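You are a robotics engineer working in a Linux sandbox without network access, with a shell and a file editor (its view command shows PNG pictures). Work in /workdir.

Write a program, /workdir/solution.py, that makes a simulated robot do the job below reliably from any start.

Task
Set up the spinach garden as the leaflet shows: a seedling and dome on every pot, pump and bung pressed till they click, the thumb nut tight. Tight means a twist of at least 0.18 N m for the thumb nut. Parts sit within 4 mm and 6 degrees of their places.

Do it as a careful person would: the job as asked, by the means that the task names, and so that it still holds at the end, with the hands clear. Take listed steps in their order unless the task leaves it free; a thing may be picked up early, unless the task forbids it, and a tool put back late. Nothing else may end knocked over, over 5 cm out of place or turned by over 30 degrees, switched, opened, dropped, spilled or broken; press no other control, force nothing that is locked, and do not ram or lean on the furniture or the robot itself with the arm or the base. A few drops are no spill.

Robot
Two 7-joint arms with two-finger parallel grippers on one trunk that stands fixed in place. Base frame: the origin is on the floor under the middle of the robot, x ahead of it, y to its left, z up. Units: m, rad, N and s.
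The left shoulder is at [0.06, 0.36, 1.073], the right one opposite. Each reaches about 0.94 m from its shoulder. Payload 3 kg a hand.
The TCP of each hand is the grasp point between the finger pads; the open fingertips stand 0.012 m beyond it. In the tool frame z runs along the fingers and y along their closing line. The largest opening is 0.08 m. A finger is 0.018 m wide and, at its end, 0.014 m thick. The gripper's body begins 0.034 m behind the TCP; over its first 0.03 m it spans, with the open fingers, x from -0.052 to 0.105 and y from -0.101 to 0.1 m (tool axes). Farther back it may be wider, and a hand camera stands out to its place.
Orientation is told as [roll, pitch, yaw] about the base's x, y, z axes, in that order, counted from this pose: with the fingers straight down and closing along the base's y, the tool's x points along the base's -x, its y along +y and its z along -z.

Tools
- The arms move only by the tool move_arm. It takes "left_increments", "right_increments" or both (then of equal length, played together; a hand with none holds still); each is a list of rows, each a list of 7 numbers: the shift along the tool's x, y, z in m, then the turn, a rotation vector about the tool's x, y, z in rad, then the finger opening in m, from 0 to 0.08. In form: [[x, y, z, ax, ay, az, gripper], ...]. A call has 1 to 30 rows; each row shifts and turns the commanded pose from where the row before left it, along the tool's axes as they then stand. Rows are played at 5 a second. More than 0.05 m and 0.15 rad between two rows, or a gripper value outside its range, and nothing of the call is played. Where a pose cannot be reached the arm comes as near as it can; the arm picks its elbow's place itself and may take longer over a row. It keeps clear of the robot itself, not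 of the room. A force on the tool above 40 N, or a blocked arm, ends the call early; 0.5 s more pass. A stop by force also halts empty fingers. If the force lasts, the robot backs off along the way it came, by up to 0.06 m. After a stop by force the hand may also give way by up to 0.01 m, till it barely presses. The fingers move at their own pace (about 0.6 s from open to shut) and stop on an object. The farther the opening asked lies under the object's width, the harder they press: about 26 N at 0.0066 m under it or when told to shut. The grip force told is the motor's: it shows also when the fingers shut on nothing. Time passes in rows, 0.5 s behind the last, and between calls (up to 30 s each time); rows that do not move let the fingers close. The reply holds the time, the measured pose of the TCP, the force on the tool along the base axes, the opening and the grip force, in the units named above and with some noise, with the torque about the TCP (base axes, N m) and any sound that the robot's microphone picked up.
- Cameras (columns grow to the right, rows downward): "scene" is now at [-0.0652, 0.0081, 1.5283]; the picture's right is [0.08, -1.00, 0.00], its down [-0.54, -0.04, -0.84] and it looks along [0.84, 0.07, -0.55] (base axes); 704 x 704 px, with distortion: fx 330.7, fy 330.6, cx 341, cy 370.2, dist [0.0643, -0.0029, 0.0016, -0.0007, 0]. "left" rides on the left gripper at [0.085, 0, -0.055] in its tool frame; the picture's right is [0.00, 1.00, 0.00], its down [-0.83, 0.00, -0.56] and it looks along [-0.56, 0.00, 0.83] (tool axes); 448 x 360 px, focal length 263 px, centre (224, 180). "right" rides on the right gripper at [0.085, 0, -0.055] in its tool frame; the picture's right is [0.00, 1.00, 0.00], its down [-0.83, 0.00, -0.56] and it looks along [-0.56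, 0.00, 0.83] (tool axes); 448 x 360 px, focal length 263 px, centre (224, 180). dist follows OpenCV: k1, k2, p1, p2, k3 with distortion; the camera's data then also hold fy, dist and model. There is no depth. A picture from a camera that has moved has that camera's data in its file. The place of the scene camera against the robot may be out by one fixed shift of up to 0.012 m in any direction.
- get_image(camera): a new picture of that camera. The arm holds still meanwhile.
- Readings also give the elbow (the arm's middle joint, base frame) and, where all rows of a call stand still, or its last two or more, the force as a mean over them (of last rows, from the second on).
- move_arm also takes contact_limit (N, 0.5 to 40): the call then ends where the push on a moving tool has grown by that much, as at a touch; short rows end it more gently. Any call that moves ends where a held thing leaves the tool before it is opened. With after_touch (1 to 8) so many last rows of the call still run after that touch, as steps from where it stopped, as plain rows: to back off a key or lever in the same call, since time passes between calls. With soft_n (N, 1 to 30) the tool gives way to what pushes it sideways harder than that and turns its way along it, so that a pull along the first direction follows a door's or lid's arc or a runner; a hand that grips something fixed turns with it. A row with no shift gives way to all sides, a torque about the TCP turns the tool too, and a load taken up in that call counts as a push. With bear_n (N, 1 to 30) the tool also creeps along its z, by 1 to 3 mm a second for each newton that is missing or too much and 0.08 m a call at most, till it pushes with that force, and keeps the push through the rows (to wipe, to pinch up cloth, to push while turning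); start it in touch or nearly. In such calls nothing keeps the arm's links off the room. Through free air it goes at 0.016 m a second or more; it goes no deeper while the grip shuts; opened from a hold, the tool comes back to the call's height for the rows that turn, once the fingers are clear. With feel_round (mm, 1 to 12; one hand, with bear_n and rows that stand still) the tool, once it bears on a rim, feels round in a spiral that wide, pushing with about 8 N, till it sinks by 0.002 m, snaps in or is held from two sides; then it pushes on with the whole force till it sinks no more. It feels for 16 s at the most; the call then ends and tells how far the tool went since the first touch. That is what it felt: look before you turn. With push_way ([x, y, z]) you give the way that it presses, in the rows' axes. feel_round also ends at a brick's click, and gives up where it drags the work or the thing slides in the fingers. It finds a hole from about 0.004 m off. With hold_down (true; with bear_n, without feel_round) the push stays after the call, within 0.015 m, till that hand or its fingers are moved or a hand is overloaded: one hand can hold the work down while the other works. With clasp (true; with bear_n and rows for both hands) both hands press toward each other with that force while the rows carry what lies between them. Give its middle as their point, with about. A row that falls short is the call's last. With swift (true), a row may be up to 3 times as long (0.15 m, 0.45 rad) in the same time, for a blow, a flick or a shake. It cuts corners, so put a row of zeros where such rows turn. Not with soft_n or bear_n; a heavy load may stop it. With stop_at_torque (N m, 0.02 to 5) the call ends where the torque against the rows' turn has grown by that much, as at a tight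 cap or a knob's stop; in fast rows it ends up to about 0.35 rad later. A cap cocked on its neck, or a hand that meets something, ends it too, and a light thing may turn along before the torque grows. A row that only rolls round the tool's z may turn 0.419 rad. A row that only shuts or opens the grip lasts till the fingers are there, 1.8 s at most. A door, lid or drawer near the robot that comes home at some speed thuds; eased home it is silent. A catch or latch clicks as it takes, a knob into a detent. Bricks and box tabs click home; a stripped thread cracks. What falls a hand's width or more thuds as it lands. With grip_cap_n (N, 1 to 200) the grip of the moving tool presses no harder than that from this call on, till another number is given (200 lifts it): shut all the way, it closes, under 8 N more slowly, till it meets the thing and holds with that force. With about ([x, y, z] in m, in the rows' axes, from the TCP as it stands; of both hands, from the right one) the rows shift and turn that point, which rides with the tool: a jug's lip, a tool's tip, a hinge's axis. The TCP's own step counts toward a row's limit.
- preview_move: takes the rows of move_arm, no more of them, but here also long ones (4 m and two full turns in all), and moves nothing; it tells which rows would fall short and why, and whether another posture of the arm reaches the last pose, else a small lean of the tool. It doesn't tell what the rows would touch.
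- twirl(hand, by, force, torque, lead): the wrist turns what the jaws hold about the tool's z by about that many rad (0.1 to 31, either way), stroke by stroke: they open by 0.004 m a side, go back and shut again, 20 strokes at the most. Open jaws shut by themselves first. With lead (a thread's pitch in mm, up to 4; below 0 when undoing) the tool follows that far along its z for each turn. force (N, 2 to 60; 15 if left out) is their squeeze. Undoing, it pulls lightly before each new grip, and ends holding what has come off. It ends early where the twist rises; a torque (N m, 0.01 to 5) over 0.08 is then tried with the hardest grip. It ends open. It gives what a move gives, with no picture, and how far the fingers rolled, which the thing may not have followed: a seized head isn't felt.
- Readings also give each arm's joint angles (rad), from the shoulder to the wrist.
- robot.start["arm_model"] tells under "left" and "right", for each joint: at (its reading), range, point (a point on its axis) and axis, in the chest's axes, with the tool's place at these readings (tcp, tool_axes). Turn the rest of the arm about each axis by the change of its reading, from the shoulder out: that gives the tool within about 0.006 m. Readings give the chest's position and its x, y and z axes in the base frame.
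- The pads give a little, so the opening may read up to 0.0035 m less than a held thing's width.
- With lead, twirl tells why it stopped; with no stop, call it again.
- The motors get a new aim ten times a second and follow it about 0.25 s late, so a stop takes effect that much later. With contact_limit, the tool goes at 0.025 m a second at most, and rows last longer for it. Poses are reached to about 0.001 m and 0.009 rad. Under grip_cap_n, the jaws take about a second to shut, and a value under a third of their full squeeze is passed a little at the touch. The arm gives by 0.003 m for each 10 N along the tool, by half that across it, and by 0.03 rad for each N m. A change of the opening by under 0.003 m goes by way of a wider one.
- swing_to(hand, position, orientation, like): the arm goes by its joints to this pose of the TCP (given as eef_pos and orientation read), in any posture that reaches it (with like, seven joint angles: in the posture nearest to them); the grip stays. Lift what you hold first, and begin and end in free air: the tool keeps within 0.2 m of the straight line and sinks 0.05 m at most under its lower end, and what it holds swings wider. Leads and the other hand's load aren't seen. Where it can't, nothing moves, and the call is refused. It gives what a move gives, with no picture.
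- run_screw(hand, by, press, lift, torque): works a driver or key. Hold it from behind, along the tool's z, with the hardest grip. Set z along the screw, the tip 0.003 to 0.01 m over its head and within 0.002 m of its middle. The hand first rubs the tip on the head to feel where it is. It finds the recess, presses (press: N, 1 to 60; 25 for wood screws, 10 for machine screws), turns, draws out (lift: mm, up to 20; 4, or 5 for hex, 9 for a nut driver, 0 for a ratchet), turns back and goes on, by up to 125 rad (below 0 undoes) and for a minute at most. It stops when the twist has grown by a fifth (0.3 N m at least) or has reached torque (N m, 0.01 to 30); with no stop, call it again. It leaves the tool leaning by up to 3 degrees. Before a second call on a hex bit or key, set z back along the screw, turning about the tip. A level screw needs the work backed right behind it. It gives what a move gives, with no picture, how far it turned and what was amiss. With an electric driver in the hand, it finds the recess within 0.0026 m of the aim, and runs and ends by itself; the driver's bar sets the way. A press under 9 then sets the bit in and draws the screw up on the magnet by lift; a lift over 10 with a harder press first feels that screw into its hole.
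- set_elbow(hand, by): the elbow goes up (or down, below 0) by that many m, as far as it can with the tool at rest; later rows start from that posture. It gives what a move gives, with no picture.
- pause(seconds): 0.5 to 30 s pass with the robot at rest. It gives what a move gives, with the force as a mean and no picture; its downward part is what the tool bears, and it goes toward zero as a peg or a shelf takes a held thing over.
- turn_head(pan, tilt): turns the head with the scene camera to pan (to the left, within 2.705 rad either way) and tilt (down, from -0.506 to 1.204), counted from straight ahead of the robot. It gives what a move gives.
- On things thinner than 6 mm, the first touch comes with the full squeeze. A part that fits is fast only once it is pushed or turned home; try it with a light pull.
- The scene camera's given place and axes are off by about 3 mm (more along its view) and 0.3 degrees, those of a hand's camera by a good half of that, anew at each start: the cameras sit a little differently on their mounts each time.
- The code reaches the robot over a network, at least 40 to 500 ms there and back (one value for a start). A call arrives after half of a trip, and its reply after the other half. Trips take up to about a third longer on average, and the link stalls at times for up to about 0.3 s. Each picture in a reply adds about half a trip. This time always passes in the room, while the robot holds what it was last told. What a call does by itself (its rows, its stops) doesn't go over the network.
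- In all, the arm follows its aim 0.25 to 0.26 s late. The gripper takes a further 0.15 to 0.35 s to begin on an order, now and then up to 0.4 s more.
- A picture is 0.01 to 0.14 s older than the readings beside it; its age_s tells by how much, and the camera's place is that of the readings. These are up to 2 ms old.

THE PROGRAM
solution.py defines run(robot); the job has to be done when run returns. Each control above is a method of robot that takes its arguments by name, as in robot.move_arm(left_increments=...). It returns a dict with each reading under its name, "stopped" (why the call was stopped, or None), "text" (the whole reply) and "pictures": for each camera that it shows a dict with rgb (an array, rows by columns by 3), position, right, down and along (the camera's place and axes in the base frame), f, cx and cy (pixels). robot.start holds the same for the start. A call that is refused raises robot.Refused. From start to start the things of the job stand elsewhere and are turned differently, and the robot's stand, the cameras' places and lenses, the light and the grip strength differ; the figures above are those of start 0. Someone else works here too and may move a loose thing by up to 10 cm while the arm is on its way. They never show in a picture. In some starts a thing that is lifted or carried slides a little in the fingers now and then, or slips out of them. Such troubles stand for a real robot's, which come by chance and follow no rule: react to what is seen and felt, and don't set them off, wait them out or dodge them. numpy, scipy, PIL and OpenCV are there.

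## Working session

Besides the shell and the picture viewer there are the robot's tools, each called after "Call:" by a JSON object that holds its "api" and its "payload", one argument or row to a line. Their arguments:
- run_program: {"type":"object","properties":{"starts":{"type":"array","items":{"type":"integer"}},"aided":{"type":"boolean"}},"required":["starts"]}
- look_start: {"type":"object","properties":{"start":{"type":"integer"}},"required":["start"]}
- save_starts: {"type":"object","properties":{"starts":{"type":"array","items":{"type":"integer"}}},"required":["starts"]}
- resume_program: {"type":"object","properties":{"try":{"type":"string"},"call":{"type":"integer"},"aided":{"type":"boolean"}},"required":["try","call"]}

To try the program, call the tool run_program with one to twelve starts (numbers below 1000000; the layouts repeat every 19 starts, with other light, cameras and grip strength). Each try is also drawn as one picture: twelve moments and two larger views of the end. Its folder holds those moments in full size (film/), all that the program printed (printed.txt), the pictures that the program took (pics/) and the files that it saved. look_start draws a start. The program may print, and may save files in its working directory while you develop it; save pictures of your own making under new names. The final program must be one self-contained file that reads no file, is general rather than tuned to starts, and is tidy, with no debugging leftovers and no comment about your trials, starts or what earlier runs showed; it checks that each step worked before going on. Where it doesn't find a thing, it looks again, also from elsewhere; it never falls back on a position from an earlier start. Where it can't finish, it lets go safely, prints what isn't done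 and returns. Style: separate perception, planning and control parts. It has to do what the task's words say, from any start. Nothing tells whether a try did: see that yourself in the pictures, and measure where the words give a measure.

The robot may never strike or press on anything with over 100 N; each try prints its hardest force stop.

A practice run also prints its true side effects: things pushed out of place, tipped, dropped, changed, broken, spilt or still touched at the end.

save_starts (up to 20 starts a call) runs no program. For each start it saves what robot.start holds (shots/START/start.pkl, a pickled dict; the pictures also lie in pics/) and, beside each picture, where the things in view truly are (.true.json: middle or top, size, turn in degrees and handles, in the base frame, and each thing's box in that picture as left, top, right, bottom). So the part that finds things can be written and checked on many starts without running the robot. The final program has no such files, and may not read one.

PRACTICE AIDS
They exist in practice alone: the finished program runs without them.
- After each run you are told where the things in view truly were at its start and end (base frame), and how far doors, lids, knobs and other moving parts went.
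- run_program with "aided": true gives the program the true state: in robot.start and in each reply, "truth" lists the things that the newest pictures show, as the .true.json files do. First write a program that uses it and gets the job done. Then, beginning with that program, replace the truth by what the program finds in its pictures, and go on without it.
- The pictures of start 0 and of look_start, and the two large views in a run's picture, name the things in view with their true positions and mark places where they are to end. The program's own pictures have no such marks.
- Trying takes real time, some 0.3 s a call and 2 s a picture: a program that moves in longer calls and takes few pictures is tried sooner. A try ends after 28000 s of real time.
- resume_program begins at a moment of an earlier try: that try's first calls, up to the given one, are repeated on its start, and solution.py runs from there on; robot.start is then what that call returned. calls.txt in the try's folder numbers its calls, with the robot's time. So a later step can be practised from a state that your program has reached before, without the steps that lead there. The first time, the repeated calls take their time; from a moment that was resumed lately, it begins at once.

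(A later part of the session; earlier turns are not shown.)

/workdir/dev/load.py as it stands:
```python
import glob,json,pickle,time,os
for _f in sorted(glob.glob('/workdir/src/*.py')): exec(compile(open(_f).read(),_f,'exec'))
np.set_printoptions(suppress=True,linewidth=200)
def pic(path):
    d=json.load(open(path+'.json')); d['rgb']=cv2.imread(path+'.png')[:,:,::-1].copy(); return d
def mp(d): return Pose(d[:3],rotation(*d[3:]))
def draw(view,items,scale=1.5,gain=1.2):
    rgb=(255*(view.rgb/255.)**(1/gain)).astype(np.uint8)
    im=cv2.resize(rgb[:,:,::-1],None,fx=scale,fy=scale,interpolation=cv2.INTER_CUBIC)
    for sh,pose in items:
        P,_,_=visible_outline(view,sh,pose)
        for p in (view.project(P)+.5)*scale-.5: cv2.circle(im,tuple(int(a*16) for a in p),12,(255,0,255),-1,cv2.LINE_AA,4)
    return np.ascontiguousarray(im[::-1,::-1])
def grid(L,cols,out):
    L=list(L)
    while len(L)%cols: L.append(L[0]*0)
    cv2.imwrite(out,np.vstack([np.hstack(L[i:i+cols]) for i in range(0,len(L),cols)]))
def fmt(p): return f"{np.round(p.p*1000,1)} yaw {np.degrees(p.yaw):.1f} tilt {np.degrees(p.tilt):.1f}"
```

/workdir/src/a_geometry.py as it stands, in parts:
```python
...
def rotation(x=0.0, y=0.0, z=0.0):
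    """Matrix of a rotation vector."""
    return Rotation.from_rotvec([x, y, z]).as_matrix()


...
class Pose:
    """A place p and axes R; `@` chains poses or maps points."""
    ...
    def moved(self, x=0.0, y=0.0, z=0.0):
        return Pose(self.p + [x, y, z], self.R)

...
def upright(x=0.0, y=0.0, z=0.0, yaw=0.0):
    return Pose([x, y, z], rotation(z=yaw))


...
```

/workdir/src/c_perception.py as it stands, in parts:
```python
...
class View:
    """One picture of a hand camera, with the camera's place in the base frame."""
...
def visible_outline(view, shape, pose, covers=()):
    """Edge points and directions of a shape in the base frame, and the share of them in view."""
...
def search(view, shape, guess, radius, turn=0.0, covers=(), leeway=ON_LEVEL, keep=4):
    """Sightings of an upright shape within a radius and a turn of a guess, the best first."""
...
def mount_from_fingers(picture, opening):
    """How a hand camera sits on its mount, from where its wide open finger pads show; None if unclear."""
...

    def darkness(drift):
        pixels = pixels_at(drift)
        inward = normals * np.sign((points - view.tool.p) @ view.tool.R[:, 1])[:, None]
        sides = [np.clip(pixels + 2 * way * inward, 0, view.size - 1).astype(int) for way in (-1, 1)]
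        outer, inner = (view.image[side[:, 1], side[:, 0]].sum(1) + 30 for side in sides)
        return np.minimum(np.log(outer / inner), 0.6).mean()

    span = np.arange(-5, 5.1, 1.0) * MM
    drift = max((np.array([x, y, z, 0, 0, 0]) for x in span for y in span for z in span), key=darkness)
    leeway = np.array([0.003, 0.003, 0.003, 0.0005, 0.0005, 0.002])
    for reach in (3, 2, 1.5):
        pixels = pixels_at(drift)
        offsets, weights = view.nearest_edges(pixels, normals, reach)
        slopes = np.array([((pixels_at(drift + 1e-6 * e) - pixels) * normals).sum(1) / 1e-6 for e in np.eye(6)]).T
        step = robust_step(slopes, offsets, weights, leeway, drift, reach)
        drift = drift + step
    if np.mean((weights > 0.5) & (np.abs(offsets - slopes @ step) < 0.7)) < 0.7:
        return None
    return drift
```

View /workdir/tmp/a.png

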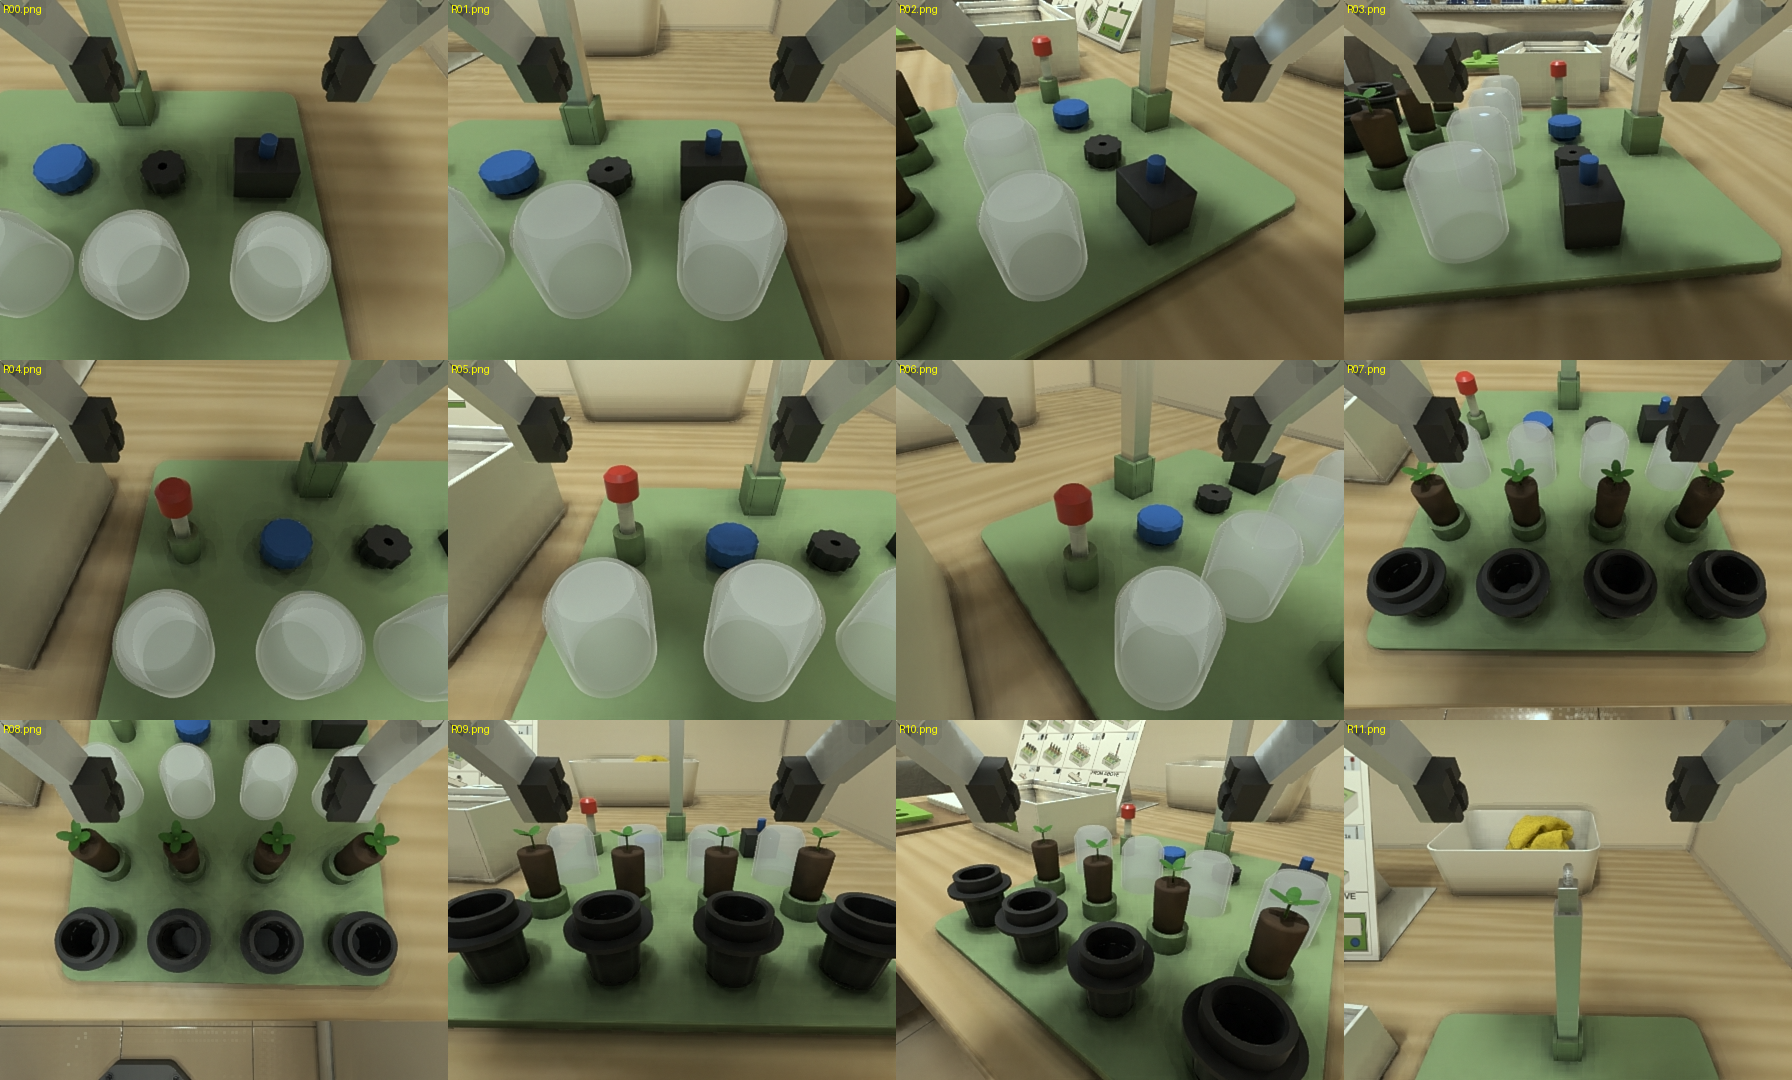

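View /workdir/tmp/b.png

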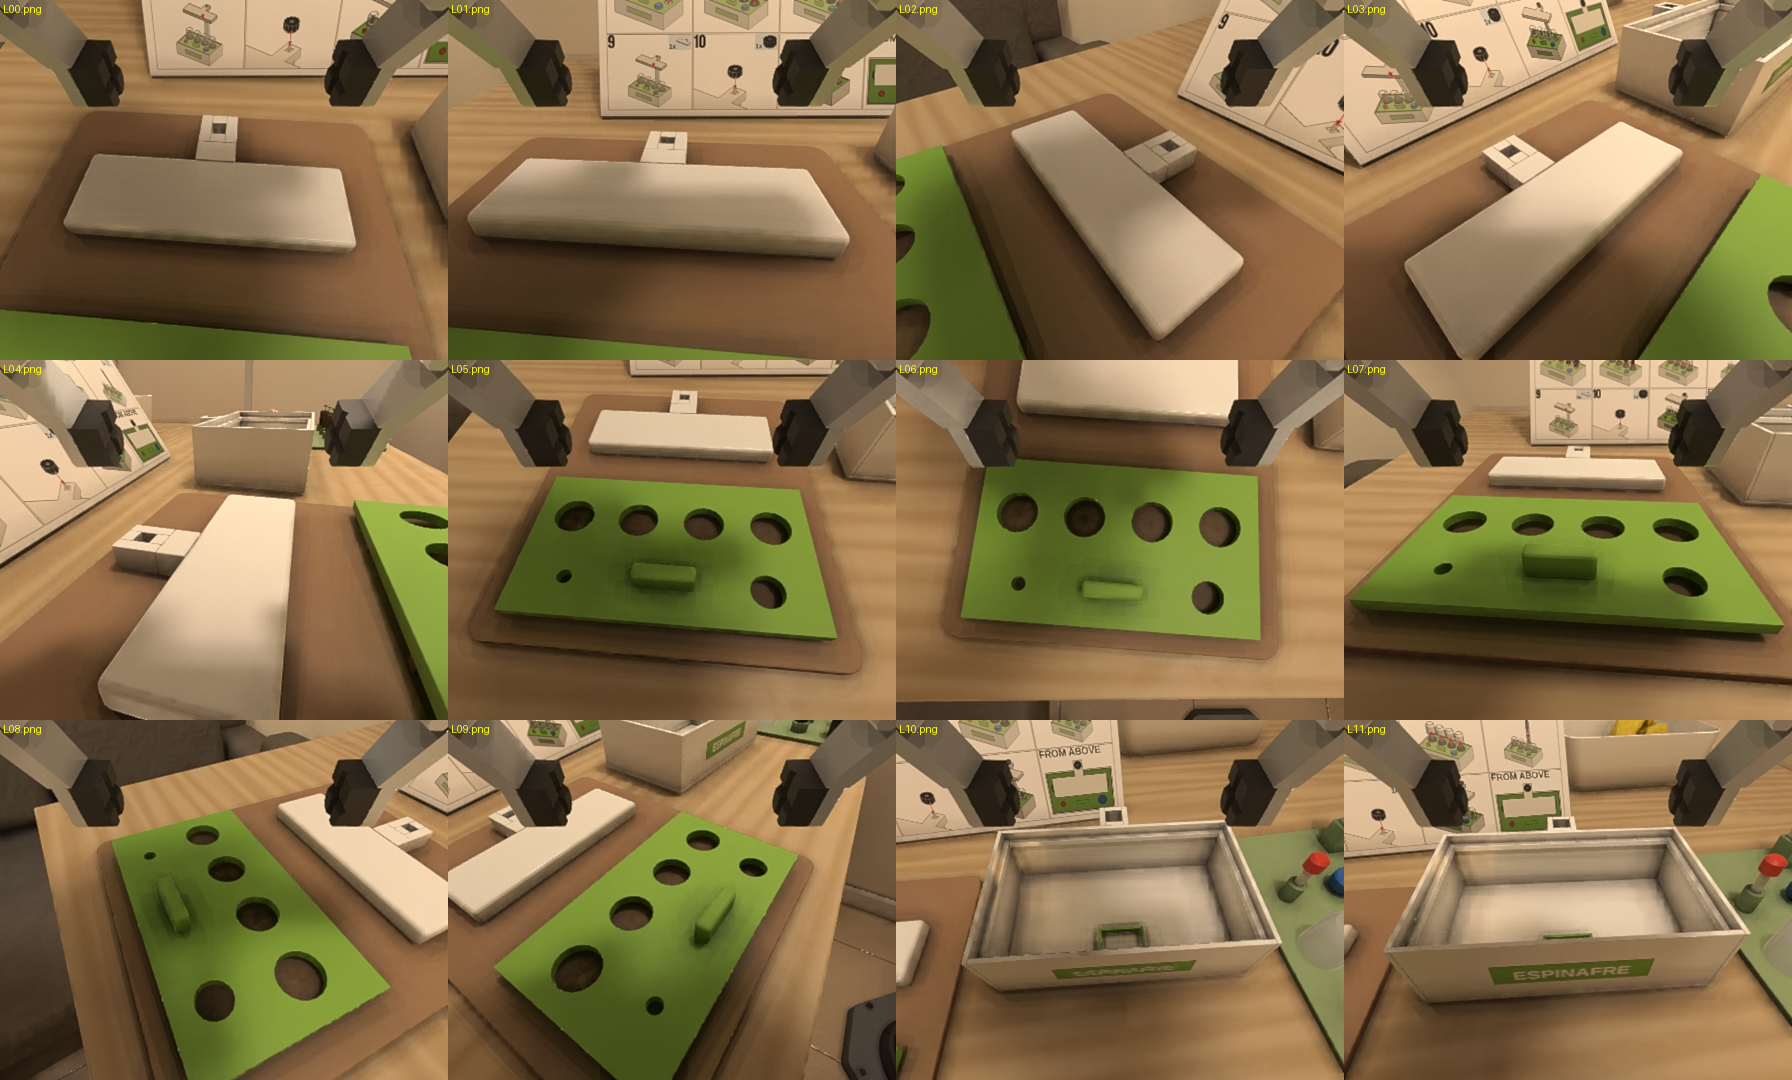

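```bash
cd /workdir && python3 - <<'E'
import re
s=open('src/c_perception.py').read()
s=s.replace("span = np.arange(-5, 5.1, 1.0) * MM\n    drift = max((np.array([x, y, z, 0, 0, 0]) for x in span for y in span for z in span), key=darkness)",
"across, along = np.arange(-5, 5.1) * MM, np.arange(-7, 7.1) * MM\n    drift = max((np.array([x, y, z, 0, 0, 0]) for x in across for y in across for z in along), key=darkness)")
s=s.replace("    return drift\n","    return Pose(drift[:3], rotation(*drift[3:]))\n")
open('src/c_perception.py','w').write(s)
E
cat > dev/t2.py <<'E'
from load import *
T=.74
mounts={h:mount_from_fingers(pic(f'../runs/003_start0/{h}07'),.08) for h in 'LR'}
L=[]
def tst(name,shape,guess,r,turn,**k):
    v=View(pic('../runs/003_start0/'+name),.08,mounts[name[0]]); t=time.time()
    S=search(v,shape,guess,r,turn,**k)
    print(name,shape.name,round(time.time()-t,2),[(fmt(s.pose),round(s.match,2),round(s.in_view,2)) for s in S[:3]])
    L.append(draw(v,[(shape,S[0].pose)] if S else [],1.3))
for n in ('L05','L06','L08'): tst(n,DECK,upright(.70,.31,T+DECK_LEVEL,0),.1,.3)
for n in ('L00','L02','L05'): tst(n,LAMP,upright(.85,.3,T+LAMP_LEVEL,0),.1,.3)
for n in ('L10','L11','L12'): tst(n,TANK,upright(.85,.06,T,0),.1,.6)
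for n in ('R07','R08','R09'): tst(n,TRAY,upright(.62,-.30,T+TRAY_LEVEL,0),.1,.25)
grid(L,3,'../tmp/a.png')
E
cd dev && python3 t2.py
```

```text
L05 deck 1.3 [('[666.8 342.2 756. ] yaw -4.6 tilt 0.0', 1.0, 1.0), ('[661.6 344.9 756. ] yaw -0.6 tilt 0.0', 0.31, 1.0), ('[661.3 228.  756. ] yaw 2.4 tilt 0.0', 0.3, 0.7)]
L06 deck 1.36 [('[666.6 342.4 756. ] yaw -4.6 tilt 0.0', 1.0, 0.98), ('[666.6 342.4 756. ] yaw -4.6 tilt 0.0', 1.0, 0.98), ('[670.3 342.8 756. ] yaw -7.1 tilt 0.0', 0.37, 0.98)]
L08 deck 1.62 [('[667.2 342.1 756. ] yaw -4.6 tilt 0.0', 1.0, 0.98), ('[660.2 288.8 756. ] yaw -10.6 tilt 0.0', 0.33, 0.75), ('[662.1 343.8 756. ] yaw -8.1 tilt 0.0', 0.32, 0.98)]
L00 lamp 2.33 [('[818.5 330.  748. ] yaw -4.6 tilt 0.0', 0.97, 1.0), ('[814.7 330.3 748. ] yaw -4.6 tilt 0.0', 0.64, 1.0), ('[818.2 332.  748. ] yaw -6.3 tilt 0.0', 0.62, 1.0)]
L02 lamp 3.42 [('[818.8 330.1 748. ] yaw -4.7 tilt 0.0', 0.9, 1.0), ('[818.4 331.  748. ] yaw -5.6 tilt 0.0', 0.8, 1.0), ('[818.3 329.  748. ] yaw -3.9 tilt 0.0', 0.74, 1.0)]
L05 lamp 0.59 [('[818.6 329.5 748. ] yaw -4.2 tilt 0.0', 0.97, 0.9), ('[818.6 329.5 748. ] yaw -4.2 tilt 0.0', 0.96, 0.9), ('[818.6 329.5 748. ] yaw -4.2 tilt 0.0', 0.96, 0.9)]
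L10 tank 1.57 [('[819.2  25.3 740. ] yaw -6.3 tilt 0.0', 0.9, 0.98), ('[822.3  29.3 740. ] yaw -9.3 tilt 0.0', 0.45, 0.97), ('[812.6  28.8 740. ] yaw -2.4 tilt 0.0', 0.43, 0.99)]
L11 tank 1.71 [('[819.3  25.2 740. ] yaw -6.3 tilt 0.0', 0.89, 0.99), ('[821.4  30.4 740. ] yaw -9.8 tilt 0.0', 0.47, 0.99), ('[817.7  17.1 740. ] yaw -0.7 tilt 0.0', 0.46, 0.98)]
L12 tank 1.92 [('[819.2  25.4 740. ] yaw -6.4 tilt 0.0', 0.89, 0.98), ('[812.7  21.3 740. ] yaw -2.5 tilt 0.0', 0.47, 0.97), ('[818.2  31.4 740. ] yaw -10.1 tilt 0.0', 0.42, 0.97)]
R07 tray 5.03 [('[ 606.3 -270.7  748. ] yaw -1.0 tilt 0.0', 0.87, 0.94), ('[ 606.3 -270.7  748. ] yaw -1.0 tilt 0.0', 0.87, 0.94), ('[ 606.3 -270.7  748. ] yaw -1.0 tilt 0.0', 0.87, 0.94)]
R08 tray 3.83 [('[ 606.2 -270.5  748. ] yaw -1.0 tilt 0.0', 0.94, 0.71), ('[ 605.1 -338.5  748. ] yaw -1.0 tilt 0.0', 0.76, 0.64), ('[ 606.2 -270.2  748. ] yaw -1.1 tilt 0.0', 0.68, 0.71)]
R09 tray 7.78 [('[ 606.4 -270.6  748. ] yaw -1.0 tilt 0.0', 0.87, 0.97), ('[ 606.4 -270.6  748. ] yaw -1.0 tilt 0.0', 0.87, 0.97), ('[ 606.4 -270.6  748. ] yaw -1.0 tilt 0.0', 0.87, 0.97)]
```

View /workdir/tmp/a.png

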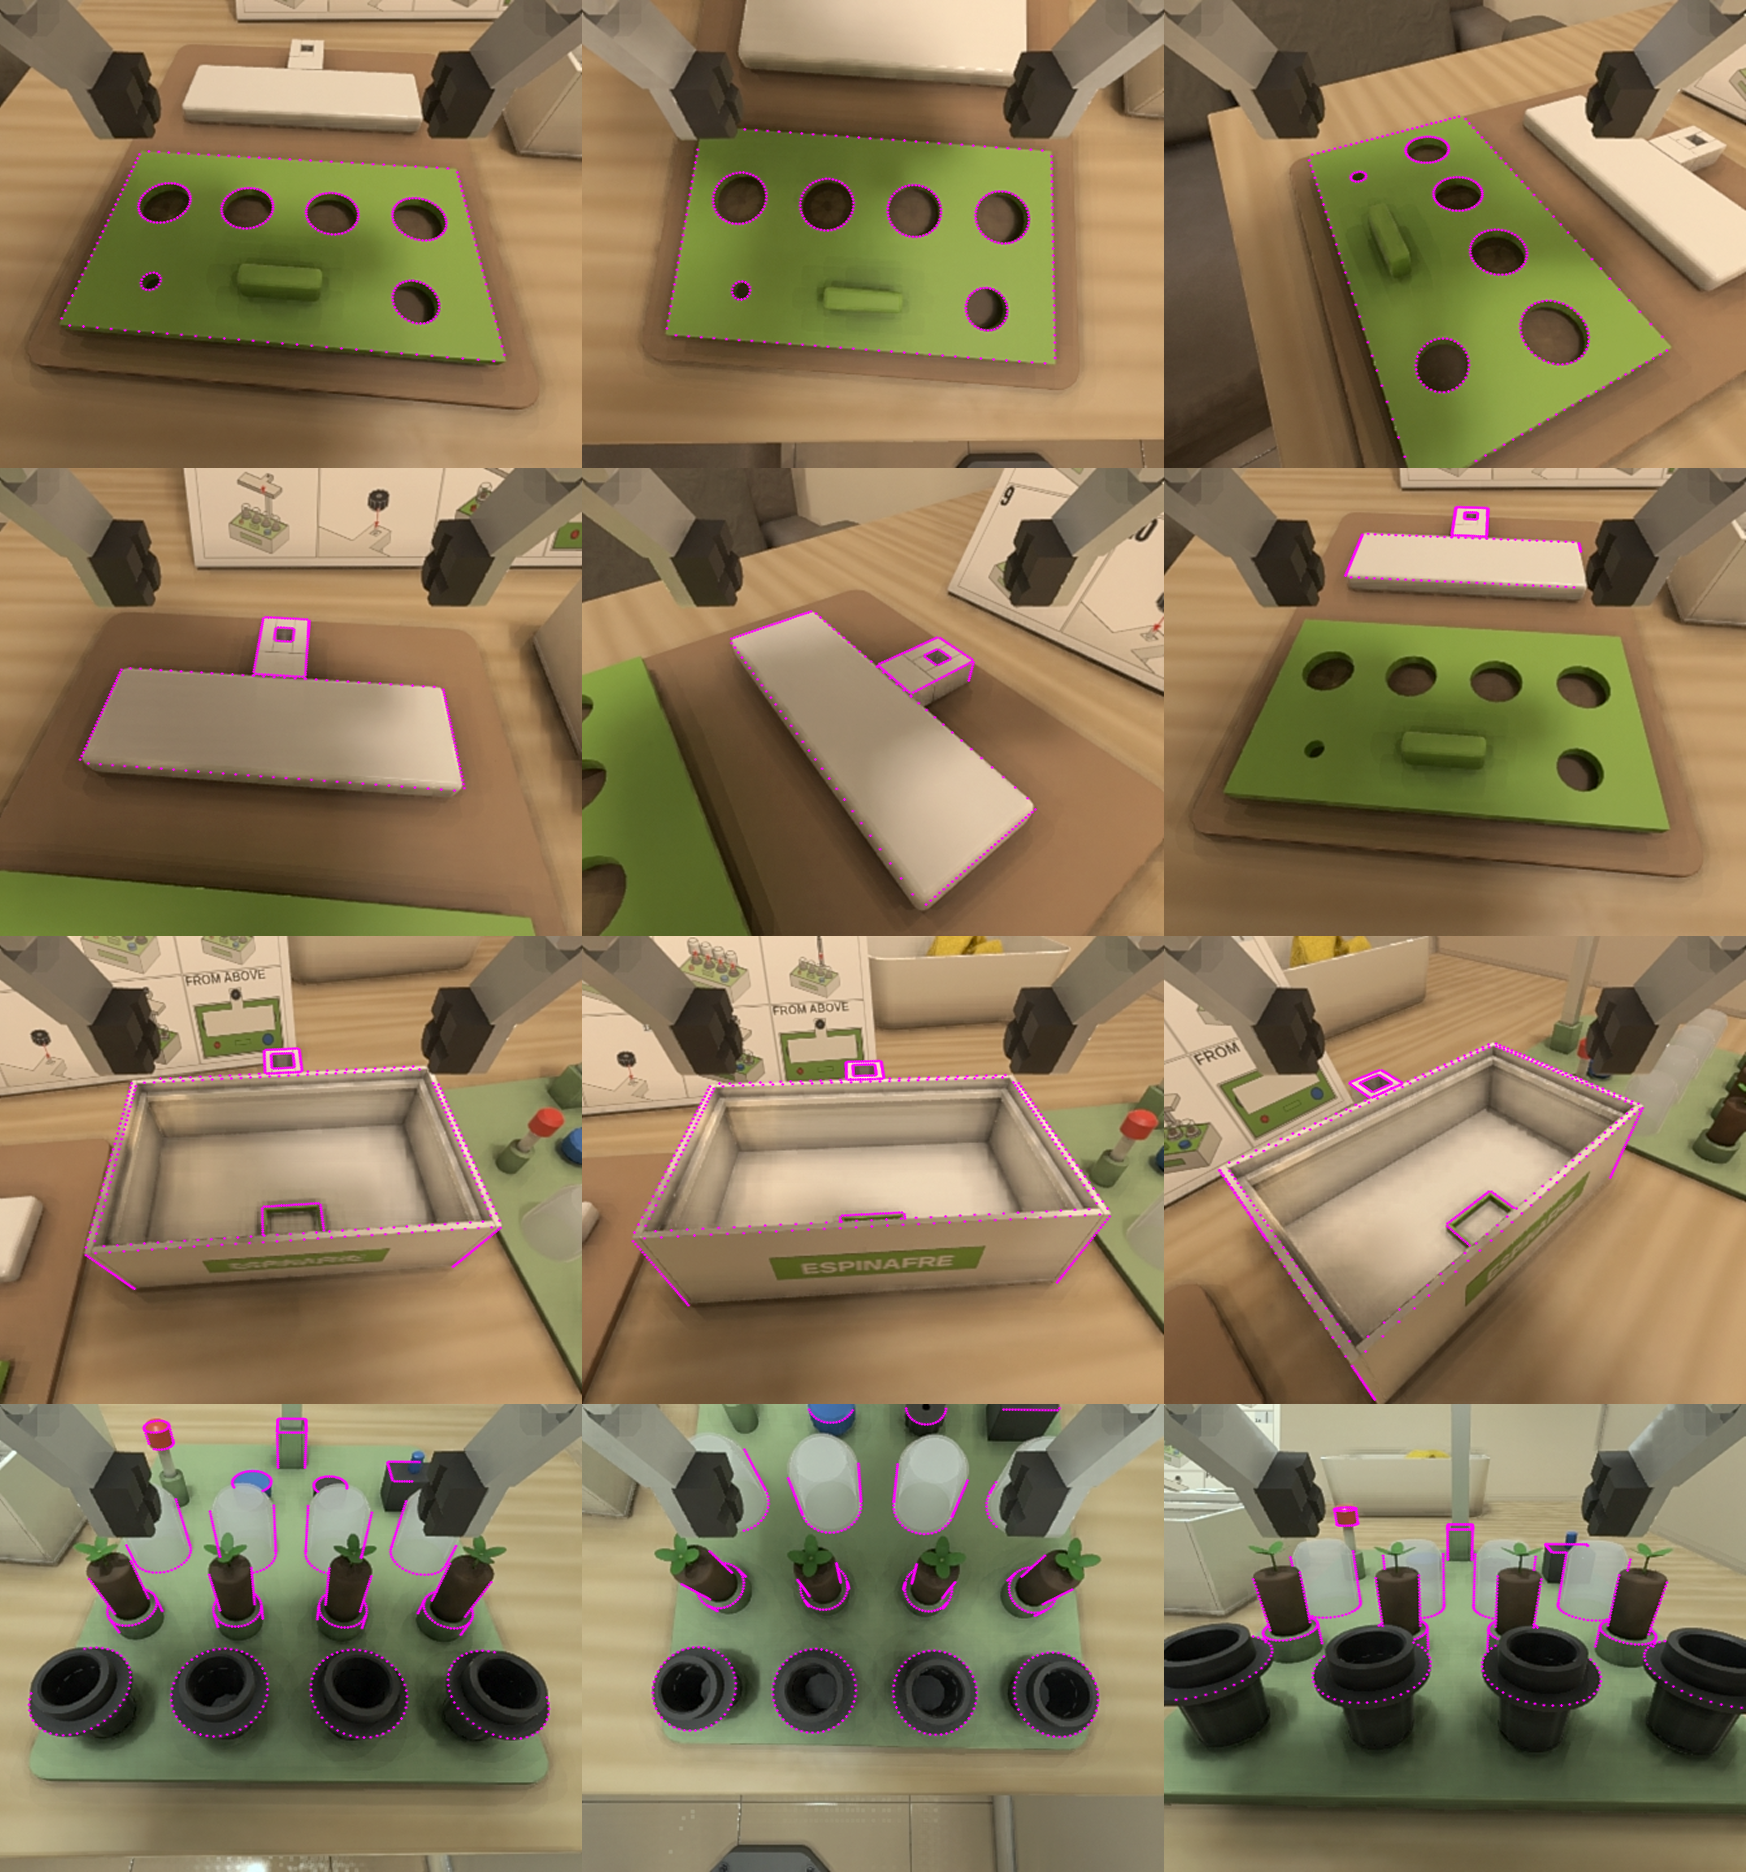

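```bash
cd /workdir && cat > dev/t3.py <<'E'
from load import *
T=.74
mounts={h:mount_from_fingers(pic(f'../runs/003_start0/{h}07'),.08) for h in 'LR'}
tray=upright(.6064,-.2705,.748,-.017)
L=[]
for n in ('R00','R02','R03','R04','R05','R06','R07','R08','R11'):
    v=View(pic('../runs/003_start0/'+n),.08,mounts['R']); items=[]
    for sh,pl in TRAY_PLACES.items():
        for xy in pl:
            g=tray@upright(xy[0]*MM,xy[1]*MM)
            if visible_outline(v,sh,g)[2]<.6: continue
            t=time.time(); S=search(v,sh,g.moved(.003,-.004),.012,0.1 if not sh.is_round else 0,keep=2)
            if S:
                s=S[0]; print(n,sh.name,xy,np.round((s.pose.p-g.p)*1000,1)[:2],round(np.degrees(s.pose.yaw),1),round(s.match,2),round(s.in_view,2),round(time.time()-t,2)); items.append((sh,s.pose))
            else: print(n,sh.name,xy,'NONE')
    L.append(draw(v,items,1.3))
grid(L,3,'../tmp/a.png')
E
cd dev && python3 t3.py; cat ../runs/004_start0/printed.txt | cut -c1-200 | head -70
```

```text
R00 dome (135.2, -102) [-0.1  0.2] -1.0 0.68 1.0 0.07
R00 dome (135.2, -34) [-0.1  0.4] -1.0 0.79 1.0 0.01
R00 pump (203.2, -102) [-0.1  0.4] -1.5 0.95 1.0 0.02
R00 thumb nut (203.2, -34) [-0.1  0. ] -1.0 0.81 1.0 0.01
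R00 bung (203.2, 34) [-0.2  0.2] -1.0 0.96 1.0 0.01
R02 dome (135.2, -102) [0.2 0.1] -1.0 0.85 1.0 0.06
R02 dome (135.2, -34) [ 0.3 -0.1] -1.0 0.58 1.0 0.02
R02 pump (203.2, -102) [0.2 0.3] -2.3 0.89 1.0 0.01
R02 thumb nut (203.2, -34) [ 0.1 -0.1] -1.0 0.91 1.0 0.01
R02 bung (203.2, 34) [ 0.1 -0.1] -1.0 0.82 1.0 0.01
R02 level stick (203.2, 102) [ 0.1 -0.4] -1.0 0.86 1.0 0.01
R03 pot (0, 102) [0.7 0. ] -1.0 0.7 1.0 0.07
R03 seedling (67, -34) [0.5 0.6] -1.0 0.79 1.0 0.01
R03 dome (135.2, -102) [0.6 0.1] -1.0 0.74 1.0 0.01
R03 dome (135.2, -34) [ 0.7 -0.2] -1.0 0.6 1.0 0.01
R03 dome (135.2, 34) [ 0.8 -1.1] -1.0 0.62 0.98 0.01
R03 dome (135.2, 102) [ 0.8 -1.4] -1.0 0.55 1.0 0.01
R03 pump (203.2, -102) [0.3 0.1] -1.2 0.9 1.0 0.02
R03 thumb nut (203.2, -34) [ 0.5 -0.1] -1.0 0.74 1.0 0.01
R03 bung (203.2, 34) [ 0.5 -0.6] -1.0 0.86 1.0 0.01
R03 level stick (203.2, 102) [ 0.7 -0.7] -1.0 0.78 1.0 0.01
R04 dome (135.2, 34) [-0.3  0.2] -1.0 0.69 1.0 0.06
R04 dome (135.2, 102) [-0.3  0.2] -1.0 0.69 1.0 0.01
R04 thumb nut (203.2, -34) [-0.2  0.1] -1.0 0.84 1.0 0.01
R04 bung (203.2, 34) [-0.4  0.2] -1.0 0.95 1.0 0.01
R04 level stick (203.2, 102) [-0.3  0.2] -1.0 0.91 1.0 0.01
R05 dome (135.2, 34) [-0.3  0.3] -1.0 0.83 1.0 0.06
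R05 dome (135.2, 102) [-0.3  0.1] -1.0 0.84 1.0 0.01
R05 thumb nut (203.2, -34) [-0.5  0.3] -1.0 0.89 1.0 0.01
R05 bung (203.2, 34) [-0.4  0.4] -1.0 0.91 1.0 0.01
R05 level stick (203.2, 102) [-0.5  0.1] -1.0 0.88 1.0 0.01
R06 dome (135.2, -34) [-0.2 -0.1] -1.0 0.48 0.81 0.06
R06 dome (135.2, 34) [-0.1  0.3] -1.0 0.62 1.0 0.01
R06 dome (135.2, 102) [-0.1  0.3] -1.0 0.84 1.0 0.01
R06 thumb nut (203.2, -34) [-0.1  0.4] -1.0 0.87 1.0 0.01
R06 bung (203.2, 34) [-0.   0.2] -1.0 1.0 1.0 0.01
R06 level stick (203.2, 102) [-0.   0.3] -1.0 0.86 1.0 0.01
R07 pot (0, -102) [-0.  -0.3] -1.0 0.84 1.0 0.06
R07 pot (0, -34) [-0.  -0.2] -1.0 0.89 1.0 0.01
R07 pot (0, 34) [-0.  -0.2] -1.0 0.86 1.0 0.01
R07 pot (0, 102) [-0.  -0.2] -1.0 0.83 1.0 0.01
R07 seedling (67, -102) [-0.2 -0.1] -1.0 0.87 1.0 0.01
R07 seedling (67, -34) [-0.6 -0.1] -1.0 0.85 1.0 0.01
R07 seedling (67, 34) [-0.2 -0.3] -1.0 0.92 1.0 0.01
R07 seedling (67, 102) [-0.2 -0.4] -1.0 0.92 1.0 0.01
R07 dome (135.2, -34) [-0.5 -0. ] -1.0 0.65 1.0 0.01
R07 dome (135.2, 34) [-0.6 -0.3] -1.0 0.65 1.0 0.01
R07 pump (203.2, -102) [-1.  -0.1] -2.5 0.91 0.6 0.01
R07 thumb nut (203.2, -34) NONE
R07 bung (203.2, 34) [-0.1 -0.1] -1.0 0.67 1.0 0.01
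R07 level stick (203.2, 102) [-0.3 -0.3] -1.0 0.89 0.95 0.01
R08 pot (0, -102) [-0.1 -0.1] -1.0 0.88 1.0 0.06
R08 pot (0, -34) [-0.1 -0. ] -1.0 0.86 1.0 0.02
R08 pot (0, 34) [-0.1  0. ] -1.0 0.85 1.0 0.02
R08 pot (0, 102) [-0.1 -0. ] -1.0 0.88 1.0 0.01
R08 seedling (67, -102) [-0.1 -0. ] -1.0 0.95 1.0 0.01
R08 seedling (67, -34) [-0.1  0.1] -1.0 0.9 1.0 0.01
R08 seedling (67, 34) [-0.1 -0.1] -1.0 0.81 1.0 0.01
R08 seedling (67, 102) [-0.2 -0.1] -1.0 0.92 1.0 0.01
R08 dome (135.2, -34) [-0.2 -0. ] -1.0 0.87 1.0 0.01
R08 dome (135.2, 34) [-0.3  0. ] -1.0 0.84 1.0 0.01
R08 thumb nut (203.2, -34) [ 0.  -0.3] -1.0 0.86 0.66 0.01
R08 bung (203.2, 34) [-0.3  0. ] -1.0 0.92 0.63 0.01
R11 post (270.4, 0) [-0.2  0.4] -0.0 0.92 1.0 0.07
r 1.3 to [ 0.5  -0.35  1.08] err [-0.6 -0.7  0.8] [ 0.002 -0.002  0.   ] F [0.7, -0.8, 0.2] M [0.03, 0.02, -0.01] w 0.0801 0.0  
l 4.8 to [0.65 0.15 1.  ] err [0.6 0.  0.5] [ 0.002  0.003 -0.003] F [-0.5, -0.7, 0.2] M [0.01, 0.0, 0.0] w 0.0295 0.1  
l 7.4 to [0.7509 0.0329 0.87  ] err [0.1 0.  1.7] [ 0.  0. -0.] F [-0.5, -0.6, -0.3] M [0.0, -0.01, -0.01] w 0.0295 0.1  
l 9.2 to [0.7509 0.0329 0.87  ] err [-0.1 -0.1 -0.8] [ 0.  0. -0.] F [0.6, 0.1, -0.9] M [-0.03, 0.0, 0.0] w 0.0295 0.0  
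l 10.2 to [0.7509 0.0329 0.87  ] err [ 0.1 -0.1  0.5] [ 0.  0. -0.] F [-0.9, 0.2, 0.1] M [-0.03, 0.03, -0.02] w 0.0295 0.1  
l 11.3 to [0.7509 0.0329 0.87  ] err [ 0.1  0.  -0.8] [ 0.  0. -0.] F [-0.3, -0.9, 0.1] M [-0.01, -0.02, 0.04] w 0.0295 0.1  
l 12.3 to [0.7509 0.0329 0.87  ] err [-1.  -0.1  0.6] [ 0.  0. -0.] F [0.4, 0.3, 0.2] M [-0.01, 0.0, 0.02] w 0.0295 0.0  
l 14.0 to [0.7509 0.0329 0.84  ] err [ 0.6 -0.2  0. ] [ 0.  0. -0.] F [0.1, 0.6, 1.3] M [0.02, 0.01, 0.0] w 0.0295 0.0  
l 15.0 to [0.7509 0.0329 0.84  ] err [ 0.6 -0.1 -0.1] [ 0.  0. -0.] F [-0.3, 0.3, -0.3] M [-0.03, -0.03, 0.0] w 0.0295 0.1  
l 16.1 to [0.7509 0.0329 0.84  ] err [-0.8 -0.2 -1.1] [ 0.  0. -0.] F [1.0, -0.3, -0.2] M [-0.01, 0.02, 0.0] w 0.0295 0.1  
l 17.1 to [0.7509 0.0329 0.84  ] err [0.1 0.1 0.1] [ 0.     0.002 -0.   ] F [0.7, -0.4, -0.1] M [0.0, -0.01, 0.0] w 0.0295 0.0  
l 18.2 to [0.7509 0.0334 0.84  ] err [0.4 0.5 0.3] [ 0.  0. -0.] F [-0.1, 0.8, -0.7] M [0.02, 0.01, -0.02] w 0.0295 0.0  
l 19.3 to [0.7509 0.0339 0.84  ] err [0.3 0.  0.3] [ 0.  0. -0.] F [0.6, -0.5, 0.3] M [0.06, 0.01, -0.05] w 0.0295 0.0  
l 20.4 to [0.7509 0.0344 0.84  ] err [-0.4 -0.4  0. ] [ 0.  0. -0.] F [0.5, 0.2, -1.0] M [-0.02, 0.02, 0.0] w 0.0295 0.0  
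l 21.4 to [0.7509 0.0349 0.84  ] err [-0.4  0.  -0.1] [ 0.  0. -0.] F [-0.3, -0.2, 0.4] M [-0.03, 0.01, -0.01] w 0.0295 0.1  
l 24.1 to [0.7509 0.0329 0.808 ] err [ 1.  -0.3  0.4] [ 0.  0. -0.] F [-0.5, 0.6, 0.6] M [-0.01, 0.0, -0.01] w 0.0295 0.1  
l 25.7 to [0.7509 0.0329 0.808 ] err [ 0.2 -0.2 -1. ] [-0.001 -0.005  0.007] F [-0.4, -0.3, -0.2] M [-0.02, 0.01, -0.03] w 0.0001 20.7  
time: 25.7
left_eef_pos: [0.7511, 0.0327, 0.807]
left_orientation: [0.005, 0.0, -1.674]
left_wrist_force: [-0.4, -0.3, -0.2]
left_mean force: [-0.09, 0.23, 0.23]
left_moment: [-0.02, 0.01, -0.03]
left_gripper_width: 0.0001
left_gripper_force: 20.7
left_joint angles: [0.36, 1.033, 0.129, 1.148, -0.138, 0.962, -1.171]
left_elbow: [0.3468, 0.2388, 1.1628]
right_eef_pos: [0.4998, -0.3502, 1.0804]
right_orientation: [0.0, 0.0, 0.0]
right_wrist_force: [0.2, -0.4, -0.6]
right_mean force: [-0.11, 0.07, 0.16]
right_moment: [0.0, 0.02, -0.02]
right_gripper_width: 0.0801
right_gripper_force: 0.0
right_joint angles: [0.026, -0.332, -0.003, 2.4, -0.002, 1.072, 0.024]
right_elbow: [0.0374, -0.361, 1.3987]
left joints allow a turn about the tool's z of: [2.618, -3.491]
chest position: [-0.0002, 0.0, 1.0732]
chest axes: [[1.0, 0.0, 0.0], [0.0, 1.0, 0.0], [0.0, 0.0, 1.0]]
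head pan, tilt: [0.082, 0.578]
l 28.5 to [0.7509 0.0329 0.812 ] err [-0.5  0.   0.2] [-0.002  0.003 -0.004] F [0.0, -0.3, -1.0] M [-0.01, -0.03, -0.03] w 0.0001 20.4  
l 30.5 to [0.7509 0.0329 0.816 ] err [-0.2  0.5 -0.3] [-0.    -0.002  0.003] F [-0.1, 0.1, 0.8] M [0.04, -0.02, -0.02] w 0.0001 20.4  
l 33.5 to [0.7509 0.0329 0.809 ] err [-0.1 -0.6  0.6] [-0.    -0.002  0.003] F [0.0, 0.6, 0.0] M [0.02, 0.01, 0.02] w 0.0001 19.9  
l 35.3 to [0.7309 0.0329 0.809 ] err [0.3 0.  0.1] [-0.    -0.004 -0.005] F [-0.4, 0.4, -0.3] M [-0.06, -0.01, 0.0] w 0.0001 20.4  
time: 35.3
left_eef_pos: [0.7312, 0.0329, 0.8091]
left_orientation: [0.004, 0.0, -1.686]
left_wrist_force: [-0.4, 0.4, -0.3]
left_moment: [-0.06, -0.01, 0.0]
left_gripper_width: 0.0001
left_gripper_force: 20.4
left_joint angles: [0.356, 0.958, 0.136, 1.285, -0.143, 0.906, -1.162]
left_elbow: [0.3416, 0.2413, 1.1872]
right_eef_pos: [0.4998, -0.3503, 1.0804]
right_orientation: [0.0, 0.0, 0.0]
right_wrist_force: [-0.3, -0.6, -0.6]
right_moment: [-0.04, 0.01, 0.0]
right_gripper_width: 0.0801
right_gripper_force: 0.0
right_joint angles: [0.026, -0.332, -0.003, 2.4, -0.002, 1.072, 0.024]
right_elbow: [0.0374, -0.361, 1.3987]
left joints allow a turn about the tool's z of: [2.793, -3.665]
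chest position: [-0.0002, 0.0, 1.0732]
chest axes: [[1.0, 0.0, 0.0], [0.0, 1.0, 0.0], [0.0, 0.0, 1.0]]
head pan, tilt: [0.082, 0.578]
l 37.4 to [0.7109 0.0329 0.809 ] err [0.3 1.  0.6] [-0.002  0.003  0.005] F [0.7, 0.0, -1.0] M [-0.01, 0.01, -0.03] w 0.0001 20.4  
l 39.4 to [0.6909 0.0329 0.809 ] err [1.7 0.6 0.7] [-0.002  0.    -0.005] F [5.1, 0.5, 0.0] M [0.0, -0.06, -0.05] w 0.0001 20.7  
l 41.5 to [0.6709 0.0329 0.809 ] err [0.8 0.3 1.1] [0.005 0.001 0.005] F [6.1, -0.8, 2.4] M [0.0, 0.0, -0.08] w 0.0001 20.3  
l 44.9 to [0.575 0.03  0.809] err [-0.3 -0.5 -0.3] [ 0.002 -0.003 -0.004] F [6.1, -0.1, 1.6] M [0.05, 0.02, 0.01] w 0.0001 20.4  
l 46.8 to [0.575 0.03  0.809] err [-1.1 -0.4 -0.8] [-0.     0.003  0.004] F [4.0, 1.0, 2.8] M [0.01, 0.03, -0.03] w 0.0292 0.1  
```

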